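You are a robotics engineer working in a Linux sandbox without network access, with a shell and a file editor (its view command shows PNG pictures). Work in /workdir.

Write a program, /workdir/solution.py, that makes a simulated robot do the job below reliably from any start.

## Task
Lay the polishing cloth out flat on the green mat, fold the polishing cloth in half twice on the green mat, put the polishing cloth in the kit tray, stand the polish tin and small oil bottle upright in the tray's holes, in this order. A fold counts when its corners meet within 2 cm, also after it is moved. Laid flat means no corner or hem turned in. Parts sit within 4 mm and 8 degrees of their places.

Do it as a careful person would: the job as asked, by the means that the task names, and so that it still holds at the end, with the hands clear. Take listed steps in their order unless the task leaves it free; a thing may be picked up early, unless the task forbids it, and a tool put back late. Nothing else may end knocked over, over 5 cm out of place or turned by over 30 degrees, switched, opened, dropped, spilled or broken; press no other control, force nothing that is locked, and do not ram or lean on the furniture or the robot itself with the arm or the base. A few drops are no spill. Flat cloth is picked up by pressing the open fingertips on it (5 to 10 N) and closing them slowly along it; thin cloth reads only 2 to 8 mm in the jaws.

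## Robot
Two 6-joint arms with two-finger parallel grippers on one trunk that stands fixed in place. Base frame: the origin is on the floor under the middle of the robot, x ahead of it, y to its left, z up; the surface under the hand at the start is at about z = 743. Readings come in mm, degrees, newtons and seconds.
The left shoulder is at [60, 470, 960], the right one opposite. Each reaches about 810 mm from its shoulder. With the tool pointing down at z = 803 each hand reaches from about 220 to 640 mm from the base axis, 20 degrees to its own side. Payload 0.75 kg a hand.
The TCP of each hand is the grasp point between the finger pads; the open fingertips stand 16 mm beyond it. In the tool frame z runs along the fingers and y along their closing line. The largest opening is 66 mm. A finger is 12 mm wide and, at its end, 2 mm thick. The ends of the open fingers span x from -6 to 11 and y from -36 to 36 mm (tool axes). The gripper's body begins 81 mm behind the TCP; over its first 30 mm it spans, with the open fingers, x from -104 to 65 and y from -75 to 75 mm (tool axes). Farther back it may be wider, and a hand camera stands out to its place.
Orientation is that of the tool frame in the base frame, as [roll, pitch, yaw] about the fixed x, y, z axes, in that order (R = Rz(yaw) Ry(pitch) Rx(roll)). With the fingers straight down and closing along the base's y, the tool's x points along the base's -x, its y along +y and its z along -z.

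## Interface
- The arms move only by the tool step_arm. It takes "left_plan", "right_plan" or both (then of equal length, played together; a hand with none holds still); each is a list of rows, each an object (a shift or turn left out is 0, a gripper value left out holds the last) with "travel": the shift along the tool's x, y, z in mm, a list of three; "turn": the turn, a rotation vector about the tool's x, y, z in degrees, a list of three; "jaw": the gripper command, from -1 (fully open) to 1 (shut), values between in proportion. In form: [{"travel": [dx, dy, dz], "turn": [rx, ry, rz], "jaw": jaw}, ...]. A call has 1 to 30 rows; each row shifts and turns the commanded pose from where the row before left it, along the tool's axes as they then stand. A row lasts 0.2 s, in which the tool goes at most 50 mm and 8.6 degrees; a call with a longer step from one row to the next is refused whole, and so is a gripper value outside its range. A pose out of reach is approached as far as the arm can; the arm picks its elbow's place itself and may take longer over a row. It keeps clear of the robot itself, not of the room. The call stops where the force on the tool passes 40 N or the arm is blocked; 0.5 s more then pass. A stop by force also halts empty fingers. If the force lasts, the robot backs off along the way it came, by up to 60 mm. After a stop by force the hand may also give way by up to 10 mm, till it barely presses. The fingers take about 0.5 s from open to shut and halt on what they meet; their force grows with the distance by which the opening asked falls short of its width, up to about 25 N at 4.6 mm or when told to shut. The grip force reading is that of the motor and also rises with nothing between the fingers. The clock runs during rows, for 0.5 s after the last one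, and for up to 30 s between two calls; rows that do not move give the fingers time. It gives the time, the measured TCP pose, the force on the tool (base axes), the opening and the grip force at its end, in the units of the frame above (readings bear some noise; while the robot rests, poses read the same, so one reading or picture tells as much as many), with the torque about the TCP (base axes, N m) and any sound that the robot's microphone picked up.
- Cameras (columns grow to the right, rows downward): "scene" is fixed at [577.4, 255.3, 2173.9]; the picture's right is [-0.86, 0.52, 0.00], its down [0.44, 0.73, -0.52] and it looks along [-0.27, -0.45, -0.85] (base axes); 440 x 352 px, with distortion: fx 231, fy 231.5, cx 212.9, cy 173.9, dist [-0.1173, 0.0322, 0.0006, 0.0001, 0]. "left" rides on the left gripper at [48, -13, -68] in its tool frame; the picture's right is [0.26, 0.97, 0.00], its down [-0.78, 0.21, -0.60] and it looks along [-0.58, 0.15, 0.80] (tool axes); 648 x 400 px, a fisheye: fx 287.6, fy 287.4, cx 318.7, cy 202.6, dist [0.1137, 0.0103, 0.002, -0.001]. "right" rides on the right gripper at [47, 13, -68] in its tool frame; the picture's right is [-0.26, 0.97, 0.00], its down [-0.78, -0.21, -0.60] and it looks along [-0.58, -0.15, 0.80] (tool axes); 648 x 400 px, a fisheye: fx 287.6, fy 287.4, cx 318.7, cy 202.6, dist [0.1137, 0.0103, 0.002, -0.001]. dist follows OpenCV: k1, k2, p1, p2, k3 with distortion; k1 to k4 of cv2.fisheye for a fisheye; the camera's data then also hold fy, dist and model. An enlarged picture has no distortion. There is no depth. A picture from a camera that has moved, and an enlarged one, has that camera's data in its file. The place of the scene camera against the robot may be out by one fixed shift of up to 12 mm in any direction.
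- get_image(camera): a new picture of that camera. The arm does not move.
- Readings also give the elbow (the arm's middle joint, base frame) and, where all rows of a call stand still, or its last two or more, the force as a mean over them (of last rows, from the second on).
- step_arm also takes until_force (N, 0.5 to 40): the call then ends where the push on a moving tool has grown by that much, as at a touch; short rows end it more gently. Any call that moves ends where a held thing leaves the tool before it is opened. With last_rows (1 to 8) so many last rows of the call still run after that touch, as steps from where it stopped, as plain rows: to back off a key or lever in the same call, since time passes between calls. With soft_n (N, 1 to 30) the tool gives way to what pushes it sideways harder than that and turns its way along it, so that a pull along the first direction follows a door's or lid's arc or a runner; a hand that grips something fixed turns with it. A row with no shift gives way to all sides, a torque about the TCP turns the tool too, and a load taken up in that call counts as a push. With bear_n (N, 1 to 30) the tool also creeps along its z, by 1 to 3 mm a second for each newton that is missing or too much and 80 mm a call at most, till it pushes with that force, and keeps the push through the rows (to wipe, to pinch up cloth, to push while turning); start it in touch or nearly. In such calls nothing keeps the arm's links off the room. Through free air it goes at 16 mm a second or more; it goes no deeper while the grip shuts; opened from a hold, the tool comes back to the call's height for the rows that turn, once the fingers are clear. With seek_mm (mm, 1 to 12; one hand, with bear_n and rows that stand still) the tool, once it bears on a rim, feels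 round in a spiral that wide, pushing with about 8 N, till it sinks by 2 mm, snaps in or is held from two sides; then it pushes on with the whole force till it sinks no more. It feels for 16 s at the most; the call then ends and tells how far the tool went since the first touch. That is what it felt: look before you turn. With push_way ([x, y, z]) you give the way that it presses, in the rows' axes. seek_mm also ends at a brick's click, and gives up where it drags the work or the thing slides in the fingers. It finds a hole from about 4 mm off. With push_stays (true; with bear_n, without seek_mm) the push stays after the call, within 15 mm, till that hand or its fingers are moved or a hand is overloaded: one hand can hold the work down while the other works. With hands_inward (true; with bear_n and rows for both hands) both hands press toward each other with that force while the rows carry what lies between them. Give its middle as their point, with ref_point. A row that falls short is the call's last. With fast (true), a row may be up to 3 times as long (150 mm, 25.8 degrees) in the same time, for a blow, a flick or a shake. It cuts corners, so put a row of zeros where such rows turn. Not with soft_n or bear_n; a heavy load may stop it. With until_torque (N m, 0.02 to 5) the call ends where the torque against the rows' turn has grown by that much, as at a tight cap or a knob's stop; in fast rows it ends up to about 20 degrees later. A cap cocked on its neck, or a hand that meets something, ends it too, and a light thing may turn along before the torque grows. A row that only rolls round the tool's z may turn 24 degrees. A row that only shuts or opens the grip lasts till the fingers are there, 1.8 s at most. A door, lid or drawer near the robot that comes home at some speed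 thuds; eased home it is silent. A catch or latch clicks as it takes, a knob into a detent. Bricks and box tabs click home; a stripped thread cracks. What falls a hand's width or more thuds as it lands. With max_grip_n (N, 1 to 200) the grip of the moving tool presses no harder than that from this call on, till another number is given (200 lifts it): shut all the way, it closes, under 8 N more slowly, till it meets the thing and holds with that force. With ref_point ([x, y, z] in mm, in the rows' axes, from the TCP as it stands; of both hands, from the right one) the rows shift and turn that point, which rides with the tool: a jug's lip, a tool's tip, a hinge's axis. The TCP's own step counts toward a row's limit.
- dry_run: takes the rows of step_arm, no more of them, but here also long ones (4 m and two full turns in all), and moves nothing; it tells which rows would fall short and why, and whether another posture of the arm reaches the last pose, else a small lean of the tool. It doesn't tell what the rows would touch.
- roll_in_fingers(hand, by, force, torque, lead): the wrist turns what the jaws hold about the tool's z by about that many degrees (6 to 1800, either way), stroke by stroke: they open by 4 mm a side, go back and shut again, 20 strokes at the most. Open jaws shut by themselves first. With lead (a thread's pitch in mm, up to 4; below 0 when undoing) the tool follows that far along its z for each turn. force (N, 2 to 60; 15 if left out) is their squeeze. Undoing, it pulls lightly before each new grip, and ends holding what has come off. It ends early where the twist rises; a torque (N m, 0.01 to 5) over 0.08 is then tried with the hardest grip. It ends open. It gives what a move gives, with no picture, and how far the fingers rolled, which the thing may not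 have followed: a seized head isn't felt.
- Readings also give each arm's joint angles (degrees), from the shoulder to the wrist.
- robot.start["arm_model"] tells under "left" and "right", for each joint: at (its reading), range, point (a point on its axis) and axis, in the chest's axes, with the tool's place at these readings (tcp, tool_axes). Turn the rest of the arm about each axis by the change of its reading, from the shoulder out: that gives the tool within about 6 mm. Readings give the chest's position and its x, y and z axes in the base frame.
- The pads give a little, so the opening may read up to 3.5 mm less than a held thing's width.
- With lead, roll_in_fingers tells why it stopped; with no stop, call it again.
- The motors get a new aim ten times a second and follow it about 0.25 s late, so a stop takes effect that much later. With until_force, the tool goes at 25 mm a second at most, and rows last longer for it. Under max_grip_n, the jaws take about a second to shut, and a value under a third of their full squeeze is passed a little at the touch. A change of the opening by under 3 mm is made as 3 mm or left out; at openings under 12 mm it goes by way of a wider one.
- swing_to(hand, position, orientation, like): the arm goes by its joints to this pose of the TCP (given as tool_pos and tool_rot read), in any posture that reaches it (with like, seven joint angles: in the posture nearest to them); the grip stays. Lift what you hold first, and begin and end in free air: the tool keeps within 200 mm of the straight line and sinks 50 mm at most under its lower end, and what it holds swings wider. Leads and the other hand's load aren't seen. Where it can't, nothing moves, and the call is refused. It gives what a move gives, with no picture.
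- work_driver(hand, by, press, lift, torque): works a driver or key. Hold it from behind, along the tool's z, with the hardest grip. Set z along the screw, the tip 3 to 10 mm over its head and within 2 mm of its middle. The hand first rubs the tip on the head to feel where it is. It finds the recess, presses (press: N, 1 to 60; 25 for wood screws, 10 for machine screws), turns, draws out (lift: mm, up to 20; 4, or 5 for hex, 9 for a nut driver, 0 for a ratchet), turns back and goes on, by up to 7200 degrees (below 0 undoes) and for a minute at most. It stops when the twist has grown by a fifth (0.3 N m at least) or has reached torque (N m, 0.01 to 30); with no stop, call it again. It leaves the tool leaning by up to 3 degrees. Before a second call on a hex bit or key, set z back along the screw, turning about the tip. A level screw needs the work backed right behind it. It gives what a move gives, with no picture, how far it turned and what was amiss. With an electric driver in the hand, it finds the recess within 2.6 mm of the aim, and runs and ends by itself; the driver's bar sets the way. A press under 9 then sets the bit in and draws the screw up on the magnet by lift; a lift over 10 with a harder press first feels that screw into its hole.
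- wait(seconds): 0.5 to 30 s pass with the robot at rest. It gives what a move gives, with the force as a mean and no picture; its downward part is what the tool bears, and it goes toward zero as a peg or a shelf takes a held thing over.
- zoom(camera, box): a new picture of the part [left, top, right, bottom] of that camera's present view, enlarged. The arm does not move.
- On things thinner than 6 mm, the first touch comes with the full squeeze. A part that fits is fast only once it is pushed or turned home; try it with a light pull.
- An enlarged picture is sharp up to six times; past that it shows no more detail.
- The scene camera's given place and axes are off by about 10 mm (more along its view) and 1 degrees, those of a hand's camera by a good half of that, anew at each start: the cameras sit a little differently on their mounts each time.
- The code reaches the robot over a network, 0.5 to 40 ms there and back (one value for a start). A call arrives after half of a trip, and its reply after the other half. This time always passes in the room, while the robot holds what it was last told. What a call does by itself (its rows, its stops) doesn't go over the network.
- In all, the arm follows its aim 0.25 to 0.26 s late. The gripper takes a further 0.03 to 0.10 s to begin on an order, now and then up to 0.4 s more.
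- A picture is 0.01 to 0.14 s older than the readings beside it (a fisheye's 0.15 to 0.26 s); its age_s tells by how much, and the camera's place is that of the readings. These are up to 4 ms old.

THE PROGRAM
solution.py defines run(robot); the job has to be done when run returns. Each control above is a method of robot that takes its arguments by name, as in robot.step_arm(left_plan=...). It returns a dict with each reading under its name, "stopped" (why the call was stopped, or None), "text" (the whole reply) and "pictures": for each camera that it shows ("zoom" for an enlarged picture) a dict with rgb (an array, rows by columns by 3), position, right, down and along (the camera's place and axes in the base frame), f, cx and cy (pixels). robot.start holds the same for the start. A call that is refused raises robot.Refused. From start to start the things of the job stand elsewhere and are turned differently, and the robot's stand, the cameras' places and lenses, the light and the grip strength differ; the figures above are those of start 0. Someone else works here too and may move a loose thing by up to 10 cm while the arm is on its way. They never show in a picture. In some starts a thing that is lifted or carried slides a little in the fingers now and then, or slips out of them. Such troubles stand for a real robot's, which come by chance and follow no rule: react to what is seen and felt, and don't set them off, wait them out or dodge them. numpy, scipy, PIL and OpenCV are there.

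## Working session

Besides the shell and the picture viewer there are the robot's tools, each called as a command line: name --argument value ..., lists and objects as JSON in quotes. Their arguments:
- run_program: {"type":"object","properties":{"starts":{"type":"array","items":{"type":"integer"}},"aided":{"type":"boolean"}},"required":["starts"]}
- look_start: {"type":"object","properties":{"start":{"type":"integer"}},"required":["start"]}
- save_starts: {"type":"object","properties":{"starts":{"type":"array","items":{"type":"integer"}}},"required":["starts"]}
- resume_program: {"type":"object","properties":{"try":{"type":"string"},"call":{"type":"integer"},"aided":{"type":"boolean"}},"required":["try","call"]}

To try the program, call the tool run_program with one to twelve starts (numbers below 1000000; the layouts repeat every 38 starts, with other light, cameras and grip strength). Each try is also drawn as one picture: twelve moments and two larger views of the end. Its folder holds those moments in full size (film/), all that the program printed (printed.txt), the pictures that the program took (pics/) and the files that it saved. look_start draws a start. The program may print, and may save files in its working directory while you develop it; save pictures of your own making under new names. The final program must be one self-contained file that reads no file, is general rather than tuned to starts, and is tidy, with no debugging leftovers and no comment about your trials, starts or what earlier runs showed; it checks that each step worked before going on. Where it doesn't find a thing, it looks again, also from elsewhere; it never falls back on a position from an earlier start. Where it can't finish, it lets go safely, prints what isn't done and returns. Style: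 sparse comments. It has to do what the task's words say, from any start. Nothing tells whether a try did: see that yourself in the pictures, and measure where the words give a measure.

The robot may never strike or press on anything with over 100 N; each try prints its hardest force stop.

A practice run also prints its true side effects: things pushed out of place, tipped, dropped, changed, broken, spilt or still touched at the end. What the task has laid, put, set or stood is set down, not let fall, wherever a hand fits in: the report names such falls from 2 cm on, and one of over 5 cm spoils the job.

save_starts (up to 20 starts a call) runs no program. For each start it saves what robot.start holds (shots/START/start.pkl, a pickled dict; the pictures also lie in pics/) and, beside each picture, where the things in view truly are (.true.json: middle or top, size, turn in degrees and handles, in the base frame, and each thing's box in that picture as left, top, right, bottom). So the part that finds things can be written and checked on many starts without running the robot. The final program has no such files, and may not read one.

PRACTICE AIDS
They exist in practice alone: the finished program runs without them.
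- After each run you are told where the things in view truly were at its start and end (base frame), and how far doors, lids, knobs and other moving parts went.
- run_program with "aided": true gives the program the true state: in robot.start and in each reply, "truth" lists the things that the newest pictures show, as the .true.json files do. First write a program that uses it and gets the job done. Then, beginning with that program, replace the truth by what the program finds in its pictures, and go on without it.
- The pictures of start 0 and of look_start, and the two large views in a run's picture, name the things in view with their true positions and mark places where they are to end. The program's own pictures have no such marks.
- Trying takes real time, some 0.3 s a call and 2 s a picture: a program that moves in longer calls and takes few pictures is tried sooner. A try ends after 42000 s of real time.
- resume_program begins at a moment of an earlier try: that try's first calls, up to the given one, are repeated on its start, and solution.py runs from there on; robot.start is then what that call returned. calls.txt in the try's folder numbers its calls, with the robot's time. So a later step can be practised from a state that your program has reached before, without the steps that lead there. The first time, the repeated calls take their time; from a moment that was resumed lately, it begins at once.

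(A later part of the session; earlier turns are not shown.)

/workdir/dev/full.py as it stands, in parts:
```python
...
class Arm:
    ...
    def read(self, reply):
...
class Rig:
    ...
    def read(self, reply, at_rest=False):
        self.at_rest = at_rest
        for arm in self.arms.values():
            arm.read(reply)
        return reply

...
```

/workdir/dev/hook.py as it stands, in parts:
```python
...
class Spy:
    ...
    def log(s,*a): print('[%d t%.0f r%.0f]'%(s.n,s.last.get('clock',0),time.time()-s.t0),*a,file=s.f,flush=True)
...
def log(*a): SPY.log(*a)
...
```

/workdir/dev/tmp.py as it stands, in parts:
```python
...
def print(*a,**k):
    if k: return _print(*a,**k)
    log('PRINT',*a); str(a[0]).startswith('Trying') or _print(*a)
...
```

```bash
cd /workdir; diff src_178/f_cloth.py src/f_cloth.py; cat dev/e69.py; cat dev/t157.py; cat dev/t182.py
```

```text
3,4c3,4
< # a pinch: how far its middle lies inside the edge, the jaws' gap, the force on the mat, and the gaps of a slow closing
< Bite = collections.namedtuple("Bite", "depth gap press stages", defaults=[()])
---
> # a pinch: how far its middle lies inside the edge, the jaws' gap, and the force on the mat
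> Bite = collections.namedtuple("Bite", "depth gap press")
8c8
< SECOND_CREASE = Bite(16.0, 30.0, 12.0, ((26, 22), (18, 14.5), (11, 7.5), (4, 0)))
---
> SECOND_CREASE = Bite(15.0, 30.0, 10.0)
30a31,32
>     # the gap that holds four layers without squeezing the inner ones out
>     HOLD = 4.5
147,148d148
<         for gaps in bite.stages:
<             rig.jaws(poses, gaps, press)
426,428c426
<         self.pinch(poses, edges, ways, fold.bite)
<         if fold.bite is SECOND_CREASE:
<             self.deepen()
---
>         (self.take_ridge if fold.bite is SECOND_CREASE else self.pinch)(poses, edges, ways, fold.bite)
431,437c429,447
<     def deepen(self):
<         """Draws the pinched crease up into a fin and takes that lower down, lightly, so that it keeps its inner layer."""
<         poses = {hand: arm.target for hand, arm in self.arms.items()}
<         for rise, gaps in ((6, [14, 24, 24]), (-15, [4.5] * 3)):
<             self.rig.move({hand: shifted(T, rise * UP) for hand, T in poses.items()}, 55, close=True)
<             self.rig.jaws(HANDS, gaps)
<         self.rig.move(poses, 60, close=True)
---
>     def take_ridge(self, poses, edges, ways, bite):
>         """Works a ridge across doubled cloth from its crease on, and takes that lightly at both ends.
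> 
>         Pinched on the flat, the lower layer would stay behind at the hems."""
>         rig, (near, far) = self.rig, HANDS[::self.side]
>         self.pinch({near: poses[near]}, edges, ways, bite)
>         points = {near: self.arms[near].target[:2, 3], far: poses[far][:2, 3]}
> 
>         def above(hand, farther, height):
>             return frame(at(points[hand] + farther * ways[near][0], height), poses[hand][:3, :3])
> 
>         for way, gaps in (([(0, 40)], [14, 30, 36]), ([(50, 30), (50, 7)], [self.HOLD] * 3), ([(50, 32)], [14, 30, 44])):
>             rig.move({near: [above(near, *place) for place in way]}, 55, close=True)
>             rig.jaws([near], gaps)
>         rig.move({near: [above(near, -6, 32), above(near, -6, 14)]}, 60, close=True)
>         rig.swing({far: above(far, -6, 85)}, {far: 56})
>         if rig.move({far: above(far, -6, 14)}, 55, close=True):
>             raise Failure("an arm was stopped above the cloth")
>         rig.jaws(HANDS, [30, 15, *[self.HOLD] * 3])
def watch(W,loud):
    rig=W.rig; near,far=HANDS[::W.side]; _m,_j,_s=rig.move,rig.jaws,rig.swing; o=[]
    def note(tag,pic=False):
        SPY.get_image(camera='scene'); D=SPY.truth()[W.L]; s='%-5s outer %.0f inner %.0f mid %.0f gaps %.1f %.1f'%(tag,norm(D[0]-D[3]),norm(D[1]-D[2]),W.side*(D[:,1].mean()-W.arms[near].pose[1,3]),W.arms[far].gap,W.arms[near].gap); log('RIDGE',s); loud and print(s)
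        for h in (far,near)[:pic]: cv2.imwrite('fin%04d_%s.png'%(SPY.n,tag+h[0]),rig.look(h,False).rgb[:300,130:510,::-1])
    def sw(*a,**k):
        r=_s(*a,**k)
        if any(f.name=='take_ridge' for f in traceback.extract_stack()[-3:]): 0
        return r
    def jw(h,*a,**k):
        if len(h)==2 and traceback.extract_stack()[-2].name=='take_ridge': note('down',2)
        r=_j(h,*a,**k)
        if len(h)==2 and traceback.extract_stack()[-2].name=='take_ridge': loud and note('shut',2)
        return r
    rig.swing,rig.jaws=sw,jw
    def done(): del rig.swing,rig.jaws; note('held')
    return done
@guarded
def run(robot):
    global SNAP,RV
    SNAP=False; RV={189:(50,32,14),190:(60,40,22),191:(45,25,10)}[run_no()]; print(RV)
    rig=resume(robot); W=ClothWork(rig); W.L=SPY.extra['L']; P=SPY.extra['P']; f=W.folds[1]
    done=watch(W,True); g=W.take_crease(P,f); done()
    P=W.lay_fold(g,f); rec(W,W.L,'end',f.turn); print('%.2f'%P.disorder(heading(f.turn),f.sides,f.bend))
    checkpoint(rig,'packet',P=P,L=W.L,tray=SPY.extra['tray'])
import sys,glob,re
for run in sys.argv[1:]:
  for f in sorted(glob.glob('../runs/%s*/log.txt'%run)):
    o=[]; n=0
    for l in open(f):
        m=re.match(r'\[(\d+) t(\d+) r(\d+)\] (\w+) ?(.*)',l)
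        if not m: continue
        k,t=m[4],m[5]
        if k=='SPREAD': n=0; o.append('\n  ')
        if k=='pinch': n+=1
        if k=='patch': u=t.split()[0]
        if k=='CHECKPOINT' and t=='flat': o.append('flat@%s n%d %s'%(m[1],n,u))
        if k=='REC':
            p=t.split('|'); v=[[int(x) for x in re.findall(r'-?\d+',q)][:4] for q in p]
            if t.startswith('strip'): o.append('S%d'%max(sum((r[i]-r[i+1])**2 for r in v)**.5 for i in(0,2)))
            else: o.append('%s[%s]%s'%(t[0].upper(),'|'.join(' '.join(map(str,r)) for r in v[:2]+[v[2][2:]]),t.split()[-1]))
        if k=='disorder': o.append('(%s)@%s'%(' '.join(t.split()[:2]),m[1]))
        if k=='RIDGE': o.append('{%s}'%(t if float(t.split(',')[-1])<20 else t.split(' g')[0]))
        if k=='variant': o.append('g'+t[:2])
        if k=='PRINT' and 'did not meet' not in t and 'came apart' not in t: o.append('<%s@%s>'%(t.replace('Trying again: ','')[:26],m[1]))
        if k=='seated': o.append('seated' if t=='True' else '-')
        if k in('END','Traceback'): o.append('%s@%s t%s r%s'%(k,m[1],m[2],m[3]))
    print(f.split('/')[2].replace('start',''),*[x for i,x in enumerate(o) if i>1 or x.strip()])
from off import *
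fs=sorted(f for r in sys.argv[1:] for f in glob.glob('../runs/%s*/fin*.png'%r))
n=6 if len(fs)>8 else 4
show([cv2.imread(f) for f in fs],n,1560//n,1230//n,[f.split('/')[2].replace('start','')+f.split('/')[-1][7:-4] for f in fs])
```

```bash
cd /workdir; cat dev/hook.py; grep -n "def " src/d_rig.py src/b_arm.py
```

```text
# ======== development hooks (never part of the final program)
import pickle, time, os, sys, traceback
np.set_printoptions(precision=1,suppress=True,linewidth=200)
class Spy:
    def __init__(s,robot):
        s.r=robot; s.start=robot.start; s.Refused=robot.Refused; s.last=dict(robot.start); s.n=0; s.f=open('log.txt','w'); s.t0=time.time(); s.rig=None; s.mat=None
        os.makedirs('v',exist_ok=True); s.note_truth(robot.start)
    def note_truth(s,r):
        for t in r.get('truth',[]):
            if t['name']=='green mat': s.mat=np.array(t['top'])
            if t['name']=='kit tray' and 'top' in t and s.mat is None: s.mat=np.array(t['top'])+[79,385,-2]
    def __getattr__(s,name):
        def f(**k):
            try: r=getattr(s.r,name)(**k)
            except s.Refused as e: s.log('STOP refused',name,e); raise
            s.n+=1; s.last.update(r); s.note_truth(r)
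            if name in('get_image','zoom'): s.pic=list(r['pictures'].values())[0]
            if r.get('stopped'): s.log('STOP',name,r['stopped'][:60])
            if 'out of reach' in r.get('text',''): s.log('STOP short',r['text'].split('out of reach')[1][30:130])
            return r
        return f
    def log(s,*a): print('[%d t%.0f r%.0f]'%(s.n,s.last.get('clock',0),time.time()-s.t0),*a,file=s.f,flush=True)
    def truth(s,name='polishing cloth',key='own_corners'):
        for t in s.last.get('truth',[]):
            if t['name']==name and key in t:
                v=np.array(t[key]); return v-s.mat if v.ndim and v.shape[-1]==3 and key!='size' else v
SPY=None
def log(*a): SPY.log(*a)
def _dump(kind,hand,view):
    p={k:v for k,v in SPY.pic.items() if k!='rgb'}
    cv2.imwrite('v/%04d_%s.png'%(SPY.n,hand),view.rgb[...,::-1])
    pickle.dump(dict(p=p,pose=view.pose,cast=view.cast,hand=hand,kind=kind,truth=SPY.last.get('truth'),mat=SPY.mat,arms={h:(a.pose,a.gap,a.eye) for h,a in SPY.rig.arms.items()},stack=[f.name for f in traceback.extract_stack()[-7:-2]]),open('v/%04d_%s.pkl'%(SPY.n,hand),'wb'))
_look,_zoom=Rig.look,Rig.zoom
def look_(self,hand,*a,**k):
    arm=self.arms[hand]; before=arm.pose@arm.eye; n=len(self.calibration.shots[hand]); tip=np.linalg.inv(arm.eye)
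    v=_look(self,hand,*a,**k); _dump('look',hand,v)
    d=((v.pose-before)@tip)[:3,3]
    if VERB or norm(d)>3 and n>6: log('look',hand,'learnt' if len(self.calibration.shots[hand])>n else 'NOT learnt',d)
    return v
def zoom_(self,hand,*a,**k):
    v=_zoom(self,hand,*a,**k); _dump('zoom',hand,v); return v
Rig.look,Rig.zoom=look_,zoom_
VERB=False
def checkpoint(rig,tag,**extra):
    d={k:v for k,v in rig.__dict__.items() if k!='robot'}
    if tag=='packed': extra.pop('P',None)
    pickle.dump((d,SPY.n,SPY.mat,SPY.start,extra),open('ck_%d.pkl'%SPY.n,'wb')); log('CHECKPOINT',tag)
def begin(robot,ck=None):
    global SPY
    SPY=Spy(robot)
    if ck is None: rig=Rig(SPY); extra={}
    else:
        d,SPY.n,SPY.mat,SPY.start,extra=_Un(open('/workdir/runs/'+ck,'rb')).load()
        rig=Rig.__new__(Rig); rig.__dict__.update(d); rig.robot=SPY; rig.anchored=set()
        for a in rig.arms.values():
            if not hasattr(a,'posture'): a.posture=list(robot.start.get(a.hand+'_joint angles',SPY.start[a.hand+'_joint angles']))
            if not hasattr(a,'low'): a.low=np.maximum(a.limits[:,0]+4,[-120,-30,32,-100,14,-168]); a.high=np.minimum(a.limits[:,1]-2,[120,70,165,100,124,168])
            if not hasattr(a,'bias'): a.bias=np.zeros(6); a.command=a.command-a.SAG*a.burden(a.goal); a.lead=np.sign(a.lead)
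    SPY.rig=rig; SPY.extra=extra
    return rig
class _Un(pickle.Unpickler):
    def find_class(s,m,n): return globals()[n] if n in globals() and isinstance(globals()[n],type) and not m.startswith(('numpy','scipy')) else super().find_class(m,n)
import types as _t
_m=_t.ModuleType('devmod'); sys.modules['devmod']=_m
for _k,_v in list(globals().items()):
    if isinstance(_v,type) and _v.__module__==Rig.__module__ and _v is not Rig: _v.__module__='devmod'; setattr(_m,_k,_v)
Rig.__module__='devmod'; _m.Rig=Rig
def snap(tag='',c=(0,0,60),half=(270,270,80)):
    """scene zoom for my own eyes"""
    p=SPY.start['pictures']['scene']; T=SPY.rig.arms['left'].base@camera_frame(p)
    u=Lens(p).pixels(apply(np.linalg.inv(T),np.array(c)+np.array(list(itertools.product((-1,1),repeat=3)))*half))
    m=u.mean(0); u=m+(u-m)*.72
    r=SPY.zoom(camera='scene',box=[int(x) for x in (*np.maximum(u.min(0),0),*np.minimum(u.max(0),[440,352]))])
    os.makedirs('s',exist_ok=True); cv2.imwrite('s/%04d_%s.png'%(SPY.n,tag),r['pictures']['zoom']['rgb'][...,::-1])
    t=SPY.truth()
    log('snap',tag,None if t is None else t.astype(int).tolist(),SPY.truth(key='lies_open'),'gaps',[a.gap for a in SPY.rig.arms.values()])
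def true_things(rig):
    for t in SPY.start.get('truth',[]):
        if 'foot_top_z' in t and t['name'] in('polish tin','small oil bottle'): rig.things[t['name']]=((np.array(t['centre'])-SPY.mat)[:2],np.array(t['size'][:2])/2,t['foot_top_z'][1]-743)
    rig.things['tray']=(np.array([-40,-385.]),np.array([143,104.]),27)
def guarded(f):
    def run(robot):
        try: f(robot)
        except Exception as e:
            open('log.txt','a').write('[0 t0 r0] '+traceback.format_exc()); sys.stdout.write('EXC '+repr(e)[:200]+'\n')
    return run
def traced(cls,name,fmt=None):
    f=getattr(cls,name)
    def g(self,*a,**k):
        r=f(self,*a,**k); log('fold' if name[:4]=='fold' else name,fmt(self,r,*a) if fmt else r); return r
    setattr(cls,name,g)
def gaps_(): return [a.gap for a in SPY.rig.arms.values()]
def yt(T): return T[:3,3].astype(int).tolist(),int(bearing(-T[:2,0])),int(np.degrees(np.arccos(-T[2,2])))
traced(ClothWork,'pinch',lambda s,r,P,*a:(r,gaps_(),[(h[0],*yt(T)) for h,T in P.items()],'W'+''.join(str(len(w)) for w in a[1].values())))
traced(ClothWork,'lay_out',lambda s,r,*a:(r,int(a[-1]),int(s.bar[4]),gaps_()))
traced(ClothWork,'trail')
traced(Rig,'jaws',lambda s,r,H,*a:[(h[0],(s.arms[h].pose-s.arms[h].target)[:3,3],s.arms[h].force.round(),s.arms[h].gap,SPY.last[h+'_grip_force']) for h in H])
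def ps(P): return 'u%.2f'%P.unevenness,P.sides.round(),'b',P.blunt.round(),'r%.0f s%.0f a%.2f k%.0f'%(P.ragged,P.stray,P.area/CLOTH**2,P.skew),(P.hemmed*100).round()
_send=Rig.send
def send_(self,joints,*a,**k):
    r=_send(self,joints,*a,**k)
    with open('send.pkl','ab') as f:
        for h in joints:
            m=self.arms[h]; pickle.dump(dict(n=SPY.n,h=h,cmd=m.command,q=m.joints,goal=m.goal,lead=m.lead,F=m.force,gap=m.gap,T=m.target,P=m.pose,stop=r,rows=np.array(joints[h]),by=[x.name for x in traceback.extract_stack()[-7:-1]]),f)
    return r
Rig.send=send_
_pi=Patch.__init__
def pi_(s,*a,**k): _pi(s,*a,**k); t=SPY.truth(); s.sheets[0].view.rgb.shape[:2]!=(400,648) and log('patch',*ps(s),None if t is None else t.astype(int).tolist(),SPY.truth(key='lies_open'))
Patch.__init__=pi_
_rel=ClothWork.release
def rel_(s,hands,*a,**k):
    if SNAP:
        for h in hands: s.rig.look(h,False)
    return _rel(s,hands,*a,**k)
ClothWork.release=rel_; SNAP=True
_feas=Rig.feasible
def feas_(s,poses,slack=0.0):
    ok=_feas(s,poses,slack)
    if slack and not np.all(ok):
        J={h:s.arms[h].solve(T) for h,T in poses.items()}; i=np.argmin(ok)
        log('INFEASIBLE rows',np.flatnonzero(~ok),'of',len(ok),'apart %.0f'%s.apart(J).min(),[(h,T[i,:3,3],J[h][i],'m%.0f r%.0f'%(s.arms[h].margin(T).min(),s.room(h,J[h]).min())) for h,T in poses.items()])
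    return ok
Rig.feasible=feas_
_cl=climb; QS=[0]
def climb(*a): r=_cl(*a); QS.append(round(float(r[1]),2)); return r
def tf(part):
    t=SPY.truth(part.name,'centre'); return None if t is None else (t-[0,0,part.height/2],SPY.truth(part.name,'tilt'))
traced(Part,'find',lambda s,r,*a:(s.name,r,QS[-1],tf(s)))
_ft=fit_tray
def fit_tray(*a): r=_ft(*a); log('tray',r[0][:2,3],'%.1f q%.2f'%(bearing(r[0][:2,0]),r[1])); return r
traced(Rig,'settle',lambda s,r,h,T,*a:(s.arms[h].pose-T)[:3,3])
traced(Rig,'seek',lambda s,r,h:(s.arms[h].pose[:3,3],SPY.last['text'][:300]))
for _n in('grasp','carry','set_down','insert'): traced(KitWork,_n,lambda s,r,h,*a:(h,r,s.arms[h].gap,s.arms[h].pose[:3,3],s.arms[h].force))
traced(KitWork,'seated')
traced(ClothWork,'find_edge',lambda s,r,h,g,*w:(h,r-g)); traced(ClothWork,'pack',lambda s,r,*a:r)
traced(ClothWork,'unpack'); traced(ClothWork,'stroke')
import glob
def run_no(): return max(int(os.path.basename(d)[:3]) for d in glob.glob('/workdir/runs/[0-9]*') if os.path.exists(d+'/film.png'))+1
def peek(rig,hand,point,yaw,slant,dist=200,half=45):
    arm=rig.arms[hand]; point=at(point,3)
    for dy in (0,10,-10,20,-20,30,-30):
        for row in (90,60,120):
            T=rig.viewpoint(hand,point,dist,yaw+dy,slant,row)
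            if rig.feasible({hand:T}) and T[2,3]>28:
                rig.swing({hand:T},{hand:FULL_GAP}); return rig.zoom(hand,rig.look(hand),np.vstack([ring_of(point,half,z) for z in(0,15)]))
    log('nopeek',yaw,slant)
_pause=Rig.pause
def pause_(s,t):
    _pause(s,t)
    if t==1.0 and 'truth' in SPY.start:
        SPY.get_image(camera='scene'); C=SPY.truth(); l,r=(a.pose[:3,3] for a in s.arms.values()); b=unit((l-r)[:2])
        if C is not None: C=C-(l+r)/2; log('hang',np.c_[C[:,:2]@-perp(b),C[:,:2]@b,C[:,2]].round().astype(int).tolist(),'dz %.0f'%(l-r)[2],gaps_())
Rig.pause=pause_
def rebuild(robot,s):
    global SPY
    SPY=Spy(robot); SPY.start=pickle.load(open('/workdir/shots/%d/start.pkl'%s,'rb')); rig=SPY.rig=Rig(SPY); SPY.get_image(camera='scene'); rig.pause(.5); rig.anchor(HANDS)
    c=rig.calibration; c.state[:2]=(-SPY.mat[:2]-c.STAND[:2])/300; c.assign(c.state); rig.calibrate(); K=KitWork(rig); K.locate(TIN,BOTTLE); K.locate_tray(); return rig
_bo=ClothMap.border
def bo_(s,p,i,r):
    v=_bo(s,p,i,r)
    if r==40: log('shorts',None if v is None else round(3.5-v,1))
    return v
ClothMap.border=bo_
def resume(robot,pat='1[0-9][0-9]'):
    import re
    best=[]
    for f in glob.glob('/workdir/runs/%s_*/log.txt'%pat):
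        for l in open(f):
            m=re.match(r'\[(\d+) t(\d+) r\d+\] CHECKPOINT',l)
            if m and abs(int(m[2])-robot.start['clock'])<3 and os.path.exists(f[:-7]+'ck_%s.pkl'%m[1]):
                ck='%s/ck_%s.pkl'%(f.split('/')[-2],m[1]); d=_Un(open('/workdir/runs/'+ck,'rb')).load()[0]
                best.append((sum(np.abs(np.array(a.posture)-robot.start[h+'_joint angles']).sum() for h,a in d['arms'].items()) if 'left_joint angles' in robot.start else abs(int(m[2])-robot.start['clock']),ck))
    rig=begin(robot,min(best)[1]); log('RESUMED',min(best)); SPY.ck=min(best)[1]; SPY.get_image(camera='scene'); log('patch',SPY.truth().astype(int).tolist()); return rig
def mis(strip=False):
    C=SPY.truth(); C=C[:,:2] if strip else C; d=np.sort(norm(C[:,None]-C),1); return d[:,1].max() if strip else d.max()
def note(tag): SPY.get_image(camera='scene'); log('at_'+tag,SPY.truth().tolist())
src/d_rig.py:11:    def __init__(self, robot):
src/d_rig.py:22:    def front(self):
src/d_rig.py:26:    def nearer(self, point):
src/d_rig.py:30:    def touching(self, name):
src/d_rig.py:38:    def send(self, joints, gaps=None, **options):
src/d_rig.py:61:    def read(self, reply, at_rest=False):
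src/d_rig.py:67:    def pause(self, seconds):
src/d_rig.py:70:    def anchor(self, hands):
src/d_rig.py:83:    def follow(self, joints, gaps=None, press=0.0):
src/d_rig.py:88:    def jaws(self, hands, gaps, press=0.0):
src/d_rig.py:92:    def bear(self, hands, press):
src/d_rig.py:96:    def room(self, hand, joints):
src/d_rig.py:108:    def apart(self, joints):
src/d_rig.py:114:    def feasible(self, poses, slack=0.0):
src/d_rig.py:122:    def clear_above(self, hand, poses):
src/d_rig.py:127:    def move(self, ways, speed=150.0, gaps=None, rest=0, ease=False, close=False):
src/d_rig.py:144:    def recover(self, hands):
src/d_rig.py:152:    def settle(self, hand, pose, tolerance):
src/d_rig.py:161:    def seek(self, hand):
src/d_rig.py:166:    def strains(self, hand, ideal, partner=None):
src/d_rig.py:183:    def leaning(self, hand, ideals, partners):
src/d_rig.py:199:    def steer(self, ways):
src/d_rig.py:208:    def route(self, stages):
src/d_rig.py:230:    def swing(self, poses, gaps=None, spare=1):
src/d_rig.py:256:    def withdraw(self, hands=HANDS):
src/d_rig.py:265:    def trim(self, hands, share=1.0):
src/d_rig.py:272:    def look(self, hand, learn=True):
src/d_rig.py:293:    def zoom(self, hand, view, points):
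src/d_rig.py:302:    def viewpoint(self, hand, point, distance, yaw, slant, row=85):
src/d_rig.py:311:    def hidden(self, hand, poses, points, joints):
src/d_rig.py:326:    def lookout(self, hand, points, slant=0.0, turn=0.0, partner=None):
src/d_rig.py:341:    def inspect(self, hand, points, slant=0.0, turn=0.0):
src/d_rig.py:349:    def calibrate(self):
src/b_arm.py:23:    def __init__(self, hand, start):
src/b_arm.py:44:    def read(self, reply):
src/b_arm.py:54:    def chain(self, q):
src/b_arm.py:64:    def tool(self, q):
src/b_arm.py:67:    def unchain(self, T):
src/b_arm.py:81:    def burden(self, q):
src/b_arm.py:88:    def offsets(self, q):
src/b_arm.py:91:    def aim(self, q, press):
src/b_arm.py:101:    def place(self, q):
src/b_arm.py:105:    def solve(self, T):
src/b_arm.py:109:    def margin(self, T, roll=True):
src/b_arm.py:114:    def within_limits(self, way):
src/b_arm.py:119:    def balls(self, q):
src/b_arm.py:127:    def home(self):
src/b_arm.py:132:    def eye(self):
src/b_arm.py:136:    def pose(self):
src/b_arm.py:140:    def target(self):
src/b_arm.py:144:    def root(self):
src/b_arm.py:147:    def outward(self, p):
src/b_arm.py:158:    def __init__(self, arms):
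src/b_arm.py:164:    def assign(self, state):
src/b_arm.py:170:    def add(self, hand, camera, covariance):
src/b_arm.py:174:    def fit(self):
src/b_arm.py:178:        def residuals(state):
```

```bash
cd /workdir/dev; cat > t192.py <<'E'
import sys,glob,re
for f in sorted(glob.glob('../runs/1[5-7][0-9]_*/log.txt')):
    L=open(f).read().split('\n')
    if any('RESUMED' in l for l in L): continue
    st=None; g=None
    for l in L:
        m=re.match(r'\[(\d+) t(\d+) r(\d+)\] (\w+) ?(.*)',l)
        if not m: continue
        k,t=m[4],m[5]
        if k=='SPREAD': st=None
        if k=='REC' and t.startswith('strip'): st=t; g=None
        if k=='pinch' and st and g is None: g=t
        if k=='REC' and t.startswith('packet') and st and g:
            v=[[int(x) for x in re.findall(r'-?\d+',q)][:4] for q in st.split('|')]
            G=eval(g); P=G[2]; far=0 if P[0][1][0]>P[1][1][0] else 1
            a,b=v[0],v[1]
            print(f.split('/')[2].replace('start',''),'far %.1f near %.1f'%(G[1][far],G[1][1-far]),'LR'[far],'top-bot across %5.1f along %5.1f'%((a[0]+a[3]-a[1]-a[2])/2,(b[0]+b[3]-b[1]-b[2])/2),'len',abs(b[0]-b[3]),abs(b[1]-b[2]),'tilt',P[far][3],t.split()[-1]); st=None
E
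python3 t192.py
```

```text
158_100 far 3.1 near 2.7 R top-bot across   0.5 along  -0.5 len 324 325 tilt 11 M19
158_101 far 3.7 near 4.1 L top-bot across   0.5 along  -1.0 len 325 327 tilt 11 M16
158_101 far 4.0 near 3.7 L top-bot across   1.5 along   0.5 len 326 325 tilt 11 M16
158_102 far 3.9 near 3.9 L top-bot across   0.0 along  -0.5 len 327 326 tilt 11 M13
158_103 far 1.4 near 3.8 L top-bot across   0.0 along   1.5 len 326 329 tilt 11 M23
158_104 far 3.2 near 3.2 R top-bot across   1.5 along  -1.0 len 327 325 tilt 11 M20
158_106 far 2.0 near 1.8 L top-bot across   0.0 along  -2.5 len 325 326 tilt 11 M41
158_107 far 1.7 near 1.7 L top-bot across   2.5 along   6.0 len 324 326 tilt 11 M97
158_108 far 2.2 near 2.8 R top-bot across   1.5 along   0.0 len 324 328 tilt 11 M26
158_109 far 3.8 near 4.2 R top-bot across   1.0 along   1.5 len 325 326 tilt 11 M18
158_109 far 3.5 near 2.6 R top-bot across   2.0 along  -2.0 len 320 328 tilt 11 M15
165_111 far 4.1 near 2.7 R top-bot across   0.0 along  -2.5 len 324 327 tilt 18 M16
165_112 far 3.2 near 3.2 L top-bot across  -0.5 along   3.5 len 325 328 tilt 11 M33
165_113 far 2.7 near 2.5 R top-bot across   1.5 along   2.5 len 326 327 tilt 11 M15
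165_115 far 3.4 near 2.9 L top-bot across   0.5 along   3.5 len 327 328 tilt 11 M10
165_119 far 2.3 near 4.3 R top-bot across   2.0 along   1.0 len 325 325 tilt 11 M104
172_120 far 3.8 near 1.7 L top-bot across  -1.0 along   3.0 len 325 329 tilt 11 M28
172_120 far 2.3 near 3.6 L top-bot across   6.0 along   0.5 len 323 320 tilt 11 M31
172_120 far 3.6 near 2.5 L top-bot across   2.0 along   0.5 len 324 325 tilt 11 M31
172_121 far 4.0 near 1.8 R top-bot across   0.0 along  -1.5 len 326 329 tilt 11 M21
172_122 far 2.2 near 2.9 L top-bot across   1.0 along   2.0 len 326 326 tilt 11 M27
172_122 far 2.2 near 3.3 L top-bot across   1.5 along   4.5 len 326 325 tilt 18 M67
172_123 far 4.1 near 3.8 L top-bot across  -2.5 along  -3.0 len 325 327 tilt 11 M25
172_124 far 3.5 near 3.1 R top-bot across  -1.5 along   4.0 len 324 328 tilt 11 M34
172_124 far 3.5 near 2.7 R top-bot across  -2.0 along   3.5 len 323 326 tilt 11 M16
172_125 far 2.0 near 2.0 L top-bot across   2.0 along  -1.0 len 325 327 tilt 11 M175
172_126 far 2.0 near 3.2 L top-bot across   1.5 along   2.0 len 322 326 tilt 11 M26
172_126 far 2.2 near 2.8 L top-bot across   8.0 along  -5.0 len 325 327 tilt 11 M32
172_126 far 7.8 near 3.6 L top-bot across   2.0 along  -1.0 len 323 327 tilt 11 M20
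172_127 far 1.9 near 3.8 R top-bot across  11.0 along   6.5 len 325 326 tilt 11 M63
172_127 far 1.9 near 3.0 R top-bot across   5.5 along   9.5 len 323 328 tilt 11 M127
172_127 far 4.2 near 1.9 R top-bot across   1.5 along  -8.5 len 322 325 tilt 11 M35
172_128 far 2.4 near 3.2 R top-bot across   0.0 along   1.0 len 328 326 tilt 11 M40
172_128 far 2.2 near 1.6 R top-bot across   3.5 along  -2.5 len 326 327 tilt 11 M171
172_128 far 3.2 near 3.0 R top-bot across   2.0 along  -0.5 len 325 326 tilt 11 M18
172_129 far 2.3 near 3.1 L top-bot across   2.0 along  -4.5 len 323 326 tilt 11 M20
172_129 far 2.3 near 2.0 L top-bot across   0.0 along   4.5 len 323 324 tilt 11 M26
172_129 far 2.3 near 2.7 L top-bot across   0.5 along  -5.0 len 322 324 tilt 11 M23
175_130 far 2.0 near 3.3 L top-bot across   1.0 along   4.0 len 324 328 tilt 11 M27
175_131 far 3.7 near 4.0 L top-bot across   3.0 along   3.0 len 328 326 tilt 11 M14
175_134 far 3.1 near 2.4 L top-bot across   2.0 along   3.0 len 323 327 tilt 11 M28
175_135 far 2.7 near 3.4 R top-bot across   2.0 along   4.0 len 324 324 tilt 11 M22
175_136 far 2.0 near 4.1 R top-bot across   0.5 along   1.0 len 326 324 tilt 11 M29
175_137 far 2.0 near 3.6 R top-bot across   1.5 along   4.5 len 323 326 tilt 11 M23
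175_138 far 2.9 near 4.0 R top-bot across   0.5 along  -0.5 len 325 328 tilt 11 M21
175_139 far 3.1 near 4.0 L top-bot across   1.5 along   0.5 len 325 326 tilt 11 M19
177_140 far 3.2 near 4.0 L top-bot across   1.5 along  -0.5 len 327 326 tilt 11 M16
177_142 far 2.2 near 3.0 R top-bot across   2.0 along   4.5 len 326 327 tilt 11 M25
177_143 far 2.0 near 2.3 R top-bot across  10.0 along  -8.5 len 326 327 tilt 11 M43
177_144 far 2.4 near 2.8 L top-bot across   0.5 along   3.0 len 325 327 tilt 11 M52
177_145 far 3.5 near 2.5 L top-bot across  -1.0 along   1.0 len 325 327 tilt 11 M17
177_146 far 1.6 near 1.7 R top-bot across   0.0 along  -1.0 len 327 327 tilt 11 M167
177_147 far 3.1 near 1.9 R top-bot across   0.0 along   3.5 len 325 324 tilt 11 M13
177_148 far 3.3 near 3.3 R top-bot across   2.5 along  -0.5 len 325 326 tilt 11 M16
```

```bash
cd /workdir; for d in runs/179_* runs/18[0-9]_* runs/190_*; do echo "== $d"; grep -v '^$' $d/printed.txt | cut -c1-150 | head -12; done; cat dev/e68.py | head -50
```

```text
== runs/179_start144
{'b': (4, 24, 7), 'roll': 5, 'H': 45, 'G': 44, 'z': 22}
2.755422388699805 [([113, -42, 3], -87, 24), ([-26, -41, 5], 0, 42)] [([105, -39, 2], 0, 11), ([-26, -41, 5], 0, 42)]
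0     -165 -156 161 159 |   1 -10   5   4 |  13   6   1   4 M326 
   gaps 23.8 29.7
far   -146 -157 156 146 |  10  -8  -1   0 |   7   8   1   4 M313 
   gaps 1.8 29.7
near  -146 -156 156 146 |  13  -3  -6  -5 |   8   8   1   4 M313 
   gaps 1.8 3.8
lift  -141 -151 152 141 |  13  -3  -6  -5 |   7   8   1   4 M303 
   gaps 1.8 3.8
free  -142 -151 152 142 |  14  -2  -6  -6 |   7   8   1   5 M303 
   gaps 43.8 3.8
== runs/180_start144
{'b': (1, 18, 7), 'roll': 8, 'H': 45, 'G': 44, 'z': 22, 'stop': 1}
4.225608978543596 [([116, -42, 3], -84, 30), ([-26, -41, 5], 0, 42)] [([105, -39, 2], 0, 11), ([-26, -41, 5], 0, 42)]
0     -165 -156 161 159 |   1 -10   5   4 |  13   6   1   4 M326 
   gaps 17.8 29.7
far   -164 -154 160 158 |   2  -9   4   4 |  13   6   1   4 M324 
   gaps 0.0 29.7
near  -163 -154 160 157 |   4  -6   2   2 |  13   6   1   4 M323 
   gaps 0.0 3.8
lift  -161 -151 157 154 |   3  -6   2   1 |  13   6   1   4 M318 
   gaps 0.0 3.8
free  -161 -151 157 154 |   3  -7   2   1 |  13   6   1   4 M318 
   gaps 44.1 3.8
== runs/181_start144
{'b': (8, 32, 7), 'roll': 6, 'H': 45, 'G': 44, 'z': 22, 'stop': 1}
2.749808590881118 [([109, -43, 3], -86, 24), ([-26, -41, 5], 0, 42)] [([105, -39, 2], 0, 11), ([-26, -41, 5], 0, 42)]
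0     -165 -156 161 159 |   1 -10   5   4 |  13   6   1   4 M326 
   gaps 31.8 29.7
far   -146 -158 154 150 |   9 -10   1   1 |   8   8   1   4 M311 
   gaps 1.8 29.7
near  -146 -158 154 150 |  12  -8  -2  -2 |   7   8   1   4 M312 
   gaps 1.8 3.8
lift  -142 -153 150 145 |  12  -8  -2  -3 |   6   8   1   4 M303 
   gaps 1.8 3.8
free  -143 -153 150 145 |  12  -8  -2  -3 |   6   8   1   4 M303 
   gaps 43.8 3.8
== runs/182_start144
{'b': (0, 24, 5), 'roll': 14, 'H': 45, 'G': 44, 'z': 22, 'stop': 1}
6.194916599973921 [([117, -42, 4], -79, 38), ([-26, -41, 5], 0, 42)] [([105, -39, 2], 0, 11), ([-26, -41, 5], 0, 42)]
0     -165 -156 161 159 |   1 -10   5   4 |  13   6   1   4 M326 
   gaps 23.8 29.7
far   -160 -155 162 152 |   0 -11   3   7 |  13   7   1   4 M322 
   gaps 0.7 29.7
near  -154 -148 156 146 |   3  -8   1   4 |  14   7   1   4 M309 
   gaps 0.7 2.4
lift  -147 -143 149 140 |   4  -6   0   4 |  14   8   1   4 M296 
   gaps 0.7 2.4
free  -146 -141 148 139 |   4  -7   0   4 |  14   8   1   4 M294 
   gaps 43.8 2.4
== runs/183_start144
{'t': 42, 'way': [(45, 0), (65, 0), (85, 0), (105, 0), (60, 0)]}
0        outer 324 inner 317 gaps 65.8 65.5
near     outer 319 inner 313 gaps 65.8 4.5
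z45 p0   outer 314 inner 307 gaps 65.8 4.5
z65 p0   outer 303 inner 296 gaps 65.8 4.5
z85 p0   outer 285 inner 278 gaps 65.8 4.5
z105 p0  outer 263 inner 256 gaps 65.8 4.5
z60 p0   outer 264 inner 256 gaps 65.8 4.5
== runs/184_start144
{'t': 12, 'way': [(45, 0), (45, 15), (45, 30), (65, 30), (40, 30)]}
0        outer 324 inner 317 gaps 65.8 65.5
near     outer 319 inner 314 gaps 65.8 3.5
z45 p0   outer 309 inner 302 gaps 65.8 3.5
z45 p15  outer 306 inner 299 gaps 65.8 3.5
z45 p30  outer 296 inner 290 gaps 65.8 3.5
z65 p30  outer 283 inner 278 gaps 65.8 3.5
z40 p30  outer 282 inner 276 gaps 65.8 3.5
== runs/185_start144
{'t': 30, 'way': [(40, 0)], 'walk': [(45, 40), (45, 40)]}
0        outer 324 inner 317 gaps 65.8 65.5
near     outer 318 inner 311 gaps 65.8 3.1
z40 p0   outer 314 inner 307 gaps 65.8 3.1
walk     outer 297 inner 293 gaps 65.8 3.1
up       outer 278 inner 274 gaps 65.8 3.1
walk     outer 255 inner 252 gaps 65.8 3.1
up       outer 235 inner 232 gaps 65.8 3.1
== runs/186_start144
tent  outer 302 inner 299 mid 2 gaps 59.8 4.2
down  outer 302 inner 299 mid 2 gaps 59.8 4.2
held  outer 251 inner 265 mid 2 gaps 4.9 4.9
end    -7  -2  11  -3 |   5 -11   3   3 |   1   1   6  10 M20 
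11.87
== runs/187_start144
(65, 14)
tent  outer 289 inner 285 mid 2 gaps 59.8 3.1
down  outer 289 inner 285 mid 2 gaps 59.8 3.1
shut  outer 289 inner 285 mid 2 gaps 5.2 3.1
held  outer 291 inner 285 mid 4 gaps 5.2 4.5
end   -39 -26  39  26 | -10 -10  15   5 |   2   4   4  24 M82 
EXC Failure("the cloth's corners were not seen")
== runs/188_start144
(80, 22)
tent  outer 258 inner 252 mid 5 gaps 59.8 3.1
down  outer 258 inner 252 mid 5 gaps 59.8 3.1
shut  outer 258 inner 252 mid 5 gaps 5.2 3.1
held  outer 259 inner 253 mid 5 gaps 5.2 5.6
end    10  11 -10 -12 | -13  -7  -2  22 |   2   3   1   1 M42 
183.52
== runs/189_start144
(50, 32, 14)
down  outer 288 inner 283 mid 5 gaps 55.6 43.8
shut  outer 276 inner 271 mid 3 gaps 4.9 4.5
held  outer 276 inner 271 mid 3 gaps 4.9 4.5
end    -2  -3   7  -2 |   6  -5  -2   1 |   1   2  13  16 M17 
16.15
== runs/190_start144
(60, 40, 22)
down  outer 277 inner 273 mid 4 gaps 55.6 43.8
shut  outer 275 inner 271 mid 2 gaps 4.9 4.5
held  outer 275 inner 271 mid 2 gaps 4.9 4.5
end    -3   2   7  -6 |   3  -6  -1   5 |   1   1   8  13 M18 
16.16
# the near hand alone raises the ridge
PLAN={183:dict(t=42,way=[(45,0),(65,0),(85,0),(105,0),(60,0)]),184:dict(t=12,way=[(45,0),(45,15),(45,30),(65,30),(40,30)]),185:dict(t=30,way=[(40,0)],walk=[(45,40),(45,40)])}
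@guarded
def run(robot):
    global SNAP
    SNAP=False; V=PLAN[run_no()]; print(V)
    rig=resume(robot); W=ClothWork(rig); W.L=SPY.extra['L']; P=SPY.extra['P']; f=W.folds[1]; near,far=HANDS[::W.side]; a=W.arms[near]
    def note(tag,h=None):
        SPY.get_image(camera='scene'); D=SPY.truth()[W.L]; print('%-8s outer %.0f inner %.0f gaps %.1f %.1f'%(tag,norm(D[0]-D[3]),norm(D[1]-D[2]),W.arms[far].gap,a.gap))
        if h: cv2.imwrite('fin%04d_%s.png'%(SPY.n,tag),rig.zoom(h,rig.look(h,False),np.vstack([ring_of(edges[far]-[40,0],80,z) for z in (0,50)])).rgb[...,::-1])
    side=np.argmax(P.inward@heading(f.lengthwise)); lw=perp(unit(P.inward[side-1]-P.inward[side-3]))
    edges,ways=({h:v[side-2+SIDE[h]] for h in HANDS} for v in (P.middles,P.inward[:,None])); inw=ways[near][0]
    _,poses=W.best_option({near:(edges[near]+16*inw,lw,0,V['t']*W.side,0)}); note('0')
    W.pinch(poses,edges,ways,Bite(16,30,10)); note('near'); T=a.target
    for z,p in V['way']:
        rig.move({near:frame(at(T[:2,3],z),rot_y(-p)@T[:3,:3])},50,close=True); note('z%d p%d'%(z,p),far if (z,p) in V['way'][-2:] else None)
    for d,z in V.get('walk',[]):
        rig.jaws([near],[14,30,36]); T=a.target; p=T[:2,3]+d*inw
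        rig.move({near:[frame(at(p,zz),T[:3,:3]) for zz in (30,6)]},60,close=True); rig.jaws([near],[0]*3); note('walk')
        rig.move({near:frame(at(p,z),T[:3,:3])},50,close=True); note('up',far)
```

```bash
cd /workdir; ls -t dev/e6*.py | head -12 | tr '\n' ' '; sed -n 1,40p dev/e66.py | cut -c1-260; for d in runs/178_*; do echo "== $d $(grep 'REC strip' $d/log.txt | tail -1 | cut -d']' -f2)"; grep -E 'GATHER|TEST|SCREEN' $d/log.txt | cut -d']' -f2 | cut -c1-70 | tr '\n' ';'; echo; done
```

```text
dev/e69.py dev/e68.py dev/e67.py dev/e66.py dev/e65.py dev/e64.py dev/e63.py dev/e62.py dev/e61.py dev/e60.py dev/e6.py LOUD=False; ST={}
_run=run; _ri=Rig.__init__; _sp,_lf,_cp,_pk,_di,_lt=ClothWork.spread,ClothWork.lay_fold,ClothWork.check_packed,ClothWork.pack,Patch.disorder,KitWork.locate_tray
def ri(s,r): _ri(s,r); SPY.rig=s
def aided(): return 'truth' in SPY.start
def sp(s):
    log('SPREAD'); P=_sp(s)
    if aided(): s.L=flat_layers(s,SPY.truth())
    checkpoint(s.rig,'flat',P=P,**ST); return P
def lf(s,g,f):
    P=_lf(s,g,f); tag='packet' if f.turn else 'strip'
    if aided(): rec(s,s.L,tag,f.turn)
    checkpoint(s.rig,tag,P=P,L=getattr(s,'L',None),**ST); return P
def pk(s,*a): return _pk(s,*a)
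def cp(s,*a):
    if aided(): rec(s,s.L,'tray',90)
    try: _cp(s,*a)
    finally: checkpoint(s.rig,'packed',P=LASTP[0],**ST)
LASTP=[None]
def di(s,way,sides,bend=None):
    LASTP[0]=s; r=_di(s,way,sides,bend); log('disorder','%.0f V%.0f'%(r,max(s.mismatch(way,k,bend) for k in sides)),s.sides.round(),s.blunt.round()); return r
def lt(s): _lt(s); ST['tray']=s.tray
Rig.__init__=ri; ClothWork.spread,ClothWork.lay_fold,ClothWork.check_packed,ClothWork.pack,Patch.disorder,KitWork.locate_tray=sp,lf,cp,pk,di,lt
_print=print
def print(*a,**k):
    if k: return _print(*a,**k)
    log('PRINT',*a); str(a[0]).startswith('Trying') or _print(*a)
_sv=ClothWork.survey
def sv(s):
    if SPY.n>LIMIT and traceback.extract_stack()[-2].name=='spread': raise Failure('enough')
    return _sv(s)
ClothWork.survey=sv
LIMIT=200; ROUNDS=1
# depth gap press tilt(outward) yaw mode
VAR={'a':(16,30,14,6,0,'fast'),'b':(16,30,14,36,0,'fast'),'c':(16,30,6,6,0,'fast'),'d':(16,30,12,6,0,'side'),'e':(4,36,8,6,35,'side')}
_un=Patch.unevenness.fget
Patch.unevenness=property(lambda s:_un(s)*(.55 if s.area>.97*CLOTH**2 and _un(s)<1.8 else 1))
def close_(W,poses,far,V,ways):
    rig=W.rig; gap,press,mode=V[1],V[2],V[5]; share=np.arange(1,13)/12
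    rig.move(poses,30,close=True); rig.bear(poses,press); f=W.arms[far].force[2]
    st={h:np.zeros(3) for h in poses}
== runs/178_start103  REC strip   3   1  -9   4 | 164 160 -164 -160 |   5   2  13  19 M328 

== runs/178_start130  REC strip   5  -6  -3   4 | 169 152 -166 -156 |   5   3   1   3 M335 

== runs/178_start134  REC strip   0  -1   1   1 | 165 161 -165 -160 |   6   2   6  10 M330 

== runs/178_start140  REC strip  10 -10  -1   1 | 158 167 -159 -167 |   1   2   1   4 M334 

== runs/178_start142  REC strip   2  -9  -7  13 | 171 149 -169 -152 |   2   3   2   2 M340 

== runs/178_start143  REC strip   4  -6  -5   7 | 158 164 -154 -168 |   5   6   3   4 M333 

== runs/178_start144  REC strip   1 -10   5   4 | 165 156 -161 -159 |  13   6   1   4 M326 

== runs/178_start146  REC strip   0   0  -1   0 | 163 163 -162 -164 |   6   4   1   3 M327 

== runs/178_start147  REC strip   0  -1  -1   2 | 162 164 -164 -162 |   2   1   1   4 M327 

== runs/178_start148  REC strip  -2  -2   0   4 | 163 163 -164 -163 |   8   2   2   5 M327 
```

```bash
cd /workdir; mkdir -p src_191; cp src/*.py src_191/; diff -rq src src_178; for d in runs/178_*; do echo "$d $(grep -E '\] variant' $d/log.txt | cut -d']' -f2- | cut -c9-40 | tr '\n' ';')"; done; sed -n 40,70p dev/e66.py | cut -c1-240; cat dev/ed.py; cat dev/e61.py | tail -15 | cut -c1-200
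```

```text
Files src/e_clothsight.py and src_178/e_clothsight.py differ
Files src/f_cloth.py and src_178/f_cloth.py differ
runs/178_start103 
runs/178_start130 
runs/178_start134 
runs/178_start140 
runs/178_start142 
runs/178_start143 
runs/178_start144 
runs/178_start146 
runs/178_start147 
runs/178_start148 
    st={h:np.zeros(3) for h in poses}
    if mode=='side':
        T=poses[far]; sg=np.sign(T[:2,1]@ways[far][0]) if V[4] else np.sign(T[1,1]); st[far]=gap*T[:3,1]*.45*sg
        for h in st: st[h]=st[far] if h==far else st[far]*[1,0,0]
    if mode in('side','ramp'):
        rig.follow({h:W.arms[h].solve(np.array([shifted(T,k*st[h]) for k in share])) for h,T in poses.items()},dict.fromkeys(poses,gap*(1-share[1::2].repeat(2))),press)
    rig.jaws(poses,[0]*4,[press,press,press,0])
    rig.move({h:shifted(T,st[h]+12*UP) for h,T in poses.items()},60,close=True); return f
def ft2(W,P,limit):
    rig=W.rig; f=W.folds[0]; P=W.lay_fold(W.take_crease(P,f),f)
    if P.disorder(heading(0),f.sides,f.bend)>30: raise Failure('strip')
    keys=sorted(VAR); n0=int(abs(SPY.start['left_tool_pos'][0])*10)
    for i,k in enumerate((19,15,11,7,3)):
        SPY.get_image(camera='scene'); key=keys[(i+n0)%len(keys)]; V=VAR[key]; D=SPY.truth()[W.L]; o=np.argsort(D[:,1])
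        ref=D[o[:2],:2].mean(0); d=unit(D[o[2:],:2].mean(0)-ref); inw=perp(d); e=ref+k*14.8*d; far=rig.nearer(e); ways={far:inw[None]}
        _,poses=W.best_option({far:(e+V[0]*inw,rot_z(V[4])[:2,:2]@d,0,V[3],0)})
        if not poses: log('GATH',key,k,'unreachable'); continue
        up=lambda z:{h:shifted(T,z*UP) for h,T in poses.items()}
        rig.withdraw([OTHER[far]]); rig.swing(up(65),{far:V[1]})
        poses[far]=shifted(poses[far],at(W.find_edge(far,e,ways[far])-e,0))
        rig.move(up(16),70,rest=1,close=True); rig.trim(poses)
        F=close_(W,poses,far,V,ways); SPY.get_image(camera='scene'); E=SPY.truth()[W.L]; x=(D-E)[:,:2]@d
        T=poses[far]
        log('GATH',key,k,'top %2.0f bot %2.0f gap %.1f F%.0f t%.0f off %.0f %.0f'%(abs(x[0]-x[3]),abs(x[1]-x[2]),W.arms[far].gap,F,-np.degrees(np.arcsin(T[:2,2]@inw)),(D[[1,2]]-D[[0,3]])[:,:2].mean(0)@inw,(D[[1,2]]-D[[0,3]])[:,:2].mean(0)@d
        rig.jaws([far],[14,24]); rig.move(up(65),80,close=True)
    raise Failure('fine')
ClothWork.fold_twice=ft2
@guarded
def run(robot):
    global SNAP,SPY
    SNAP=False; SPY=Spy(robot); _run(SPY); log('END')
def rep(f,old,new,n=1):
    f='/workdir/'+f; s=open(f).read(); assert s.count(old)>=1,('missing',old[:60]); assert n is None or s.count(old)==n,('many',old[:60]); open(f,'w').write(s.replace(old,new))
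def cut(f,a,b,new):
    f='/workdir/'+f; s=open(f).read(); i=s.index(a); j=s.index(b,i+1) if b else len(s); open(f,'w').write(s[:i]+new+s[j:])
def add(f,new): open('/workdir/'+f,'a').write(new)
Rig.__init__=ri; ClothWork.spread,ClothWork.lay_fold,ClothWork.check_packed,ClothWork.pack,Patch.disorder,KitWork.locate_tray=sp,lf,cp,pk,di,lt
_print=print
def print(*a,**k):
    if k: return _print(*a,**k)
    log('PRINT',*a); str(a[0]).startswith('Trying') or _print(*a)
_sv=ClothWork.survey
def sv(s):
    if SPY.n>LIMIT and traceback.extract_stack()[-2].name=='spread': raise Failure('enough')
    return _sv(s)
ClothWork.survey=sv
LIMIT=850
@guarded
def run(robot):
    global SNAP,SPY
    SNAP=False; SPY=Spy(robot); _run(SPY); log('END')
```

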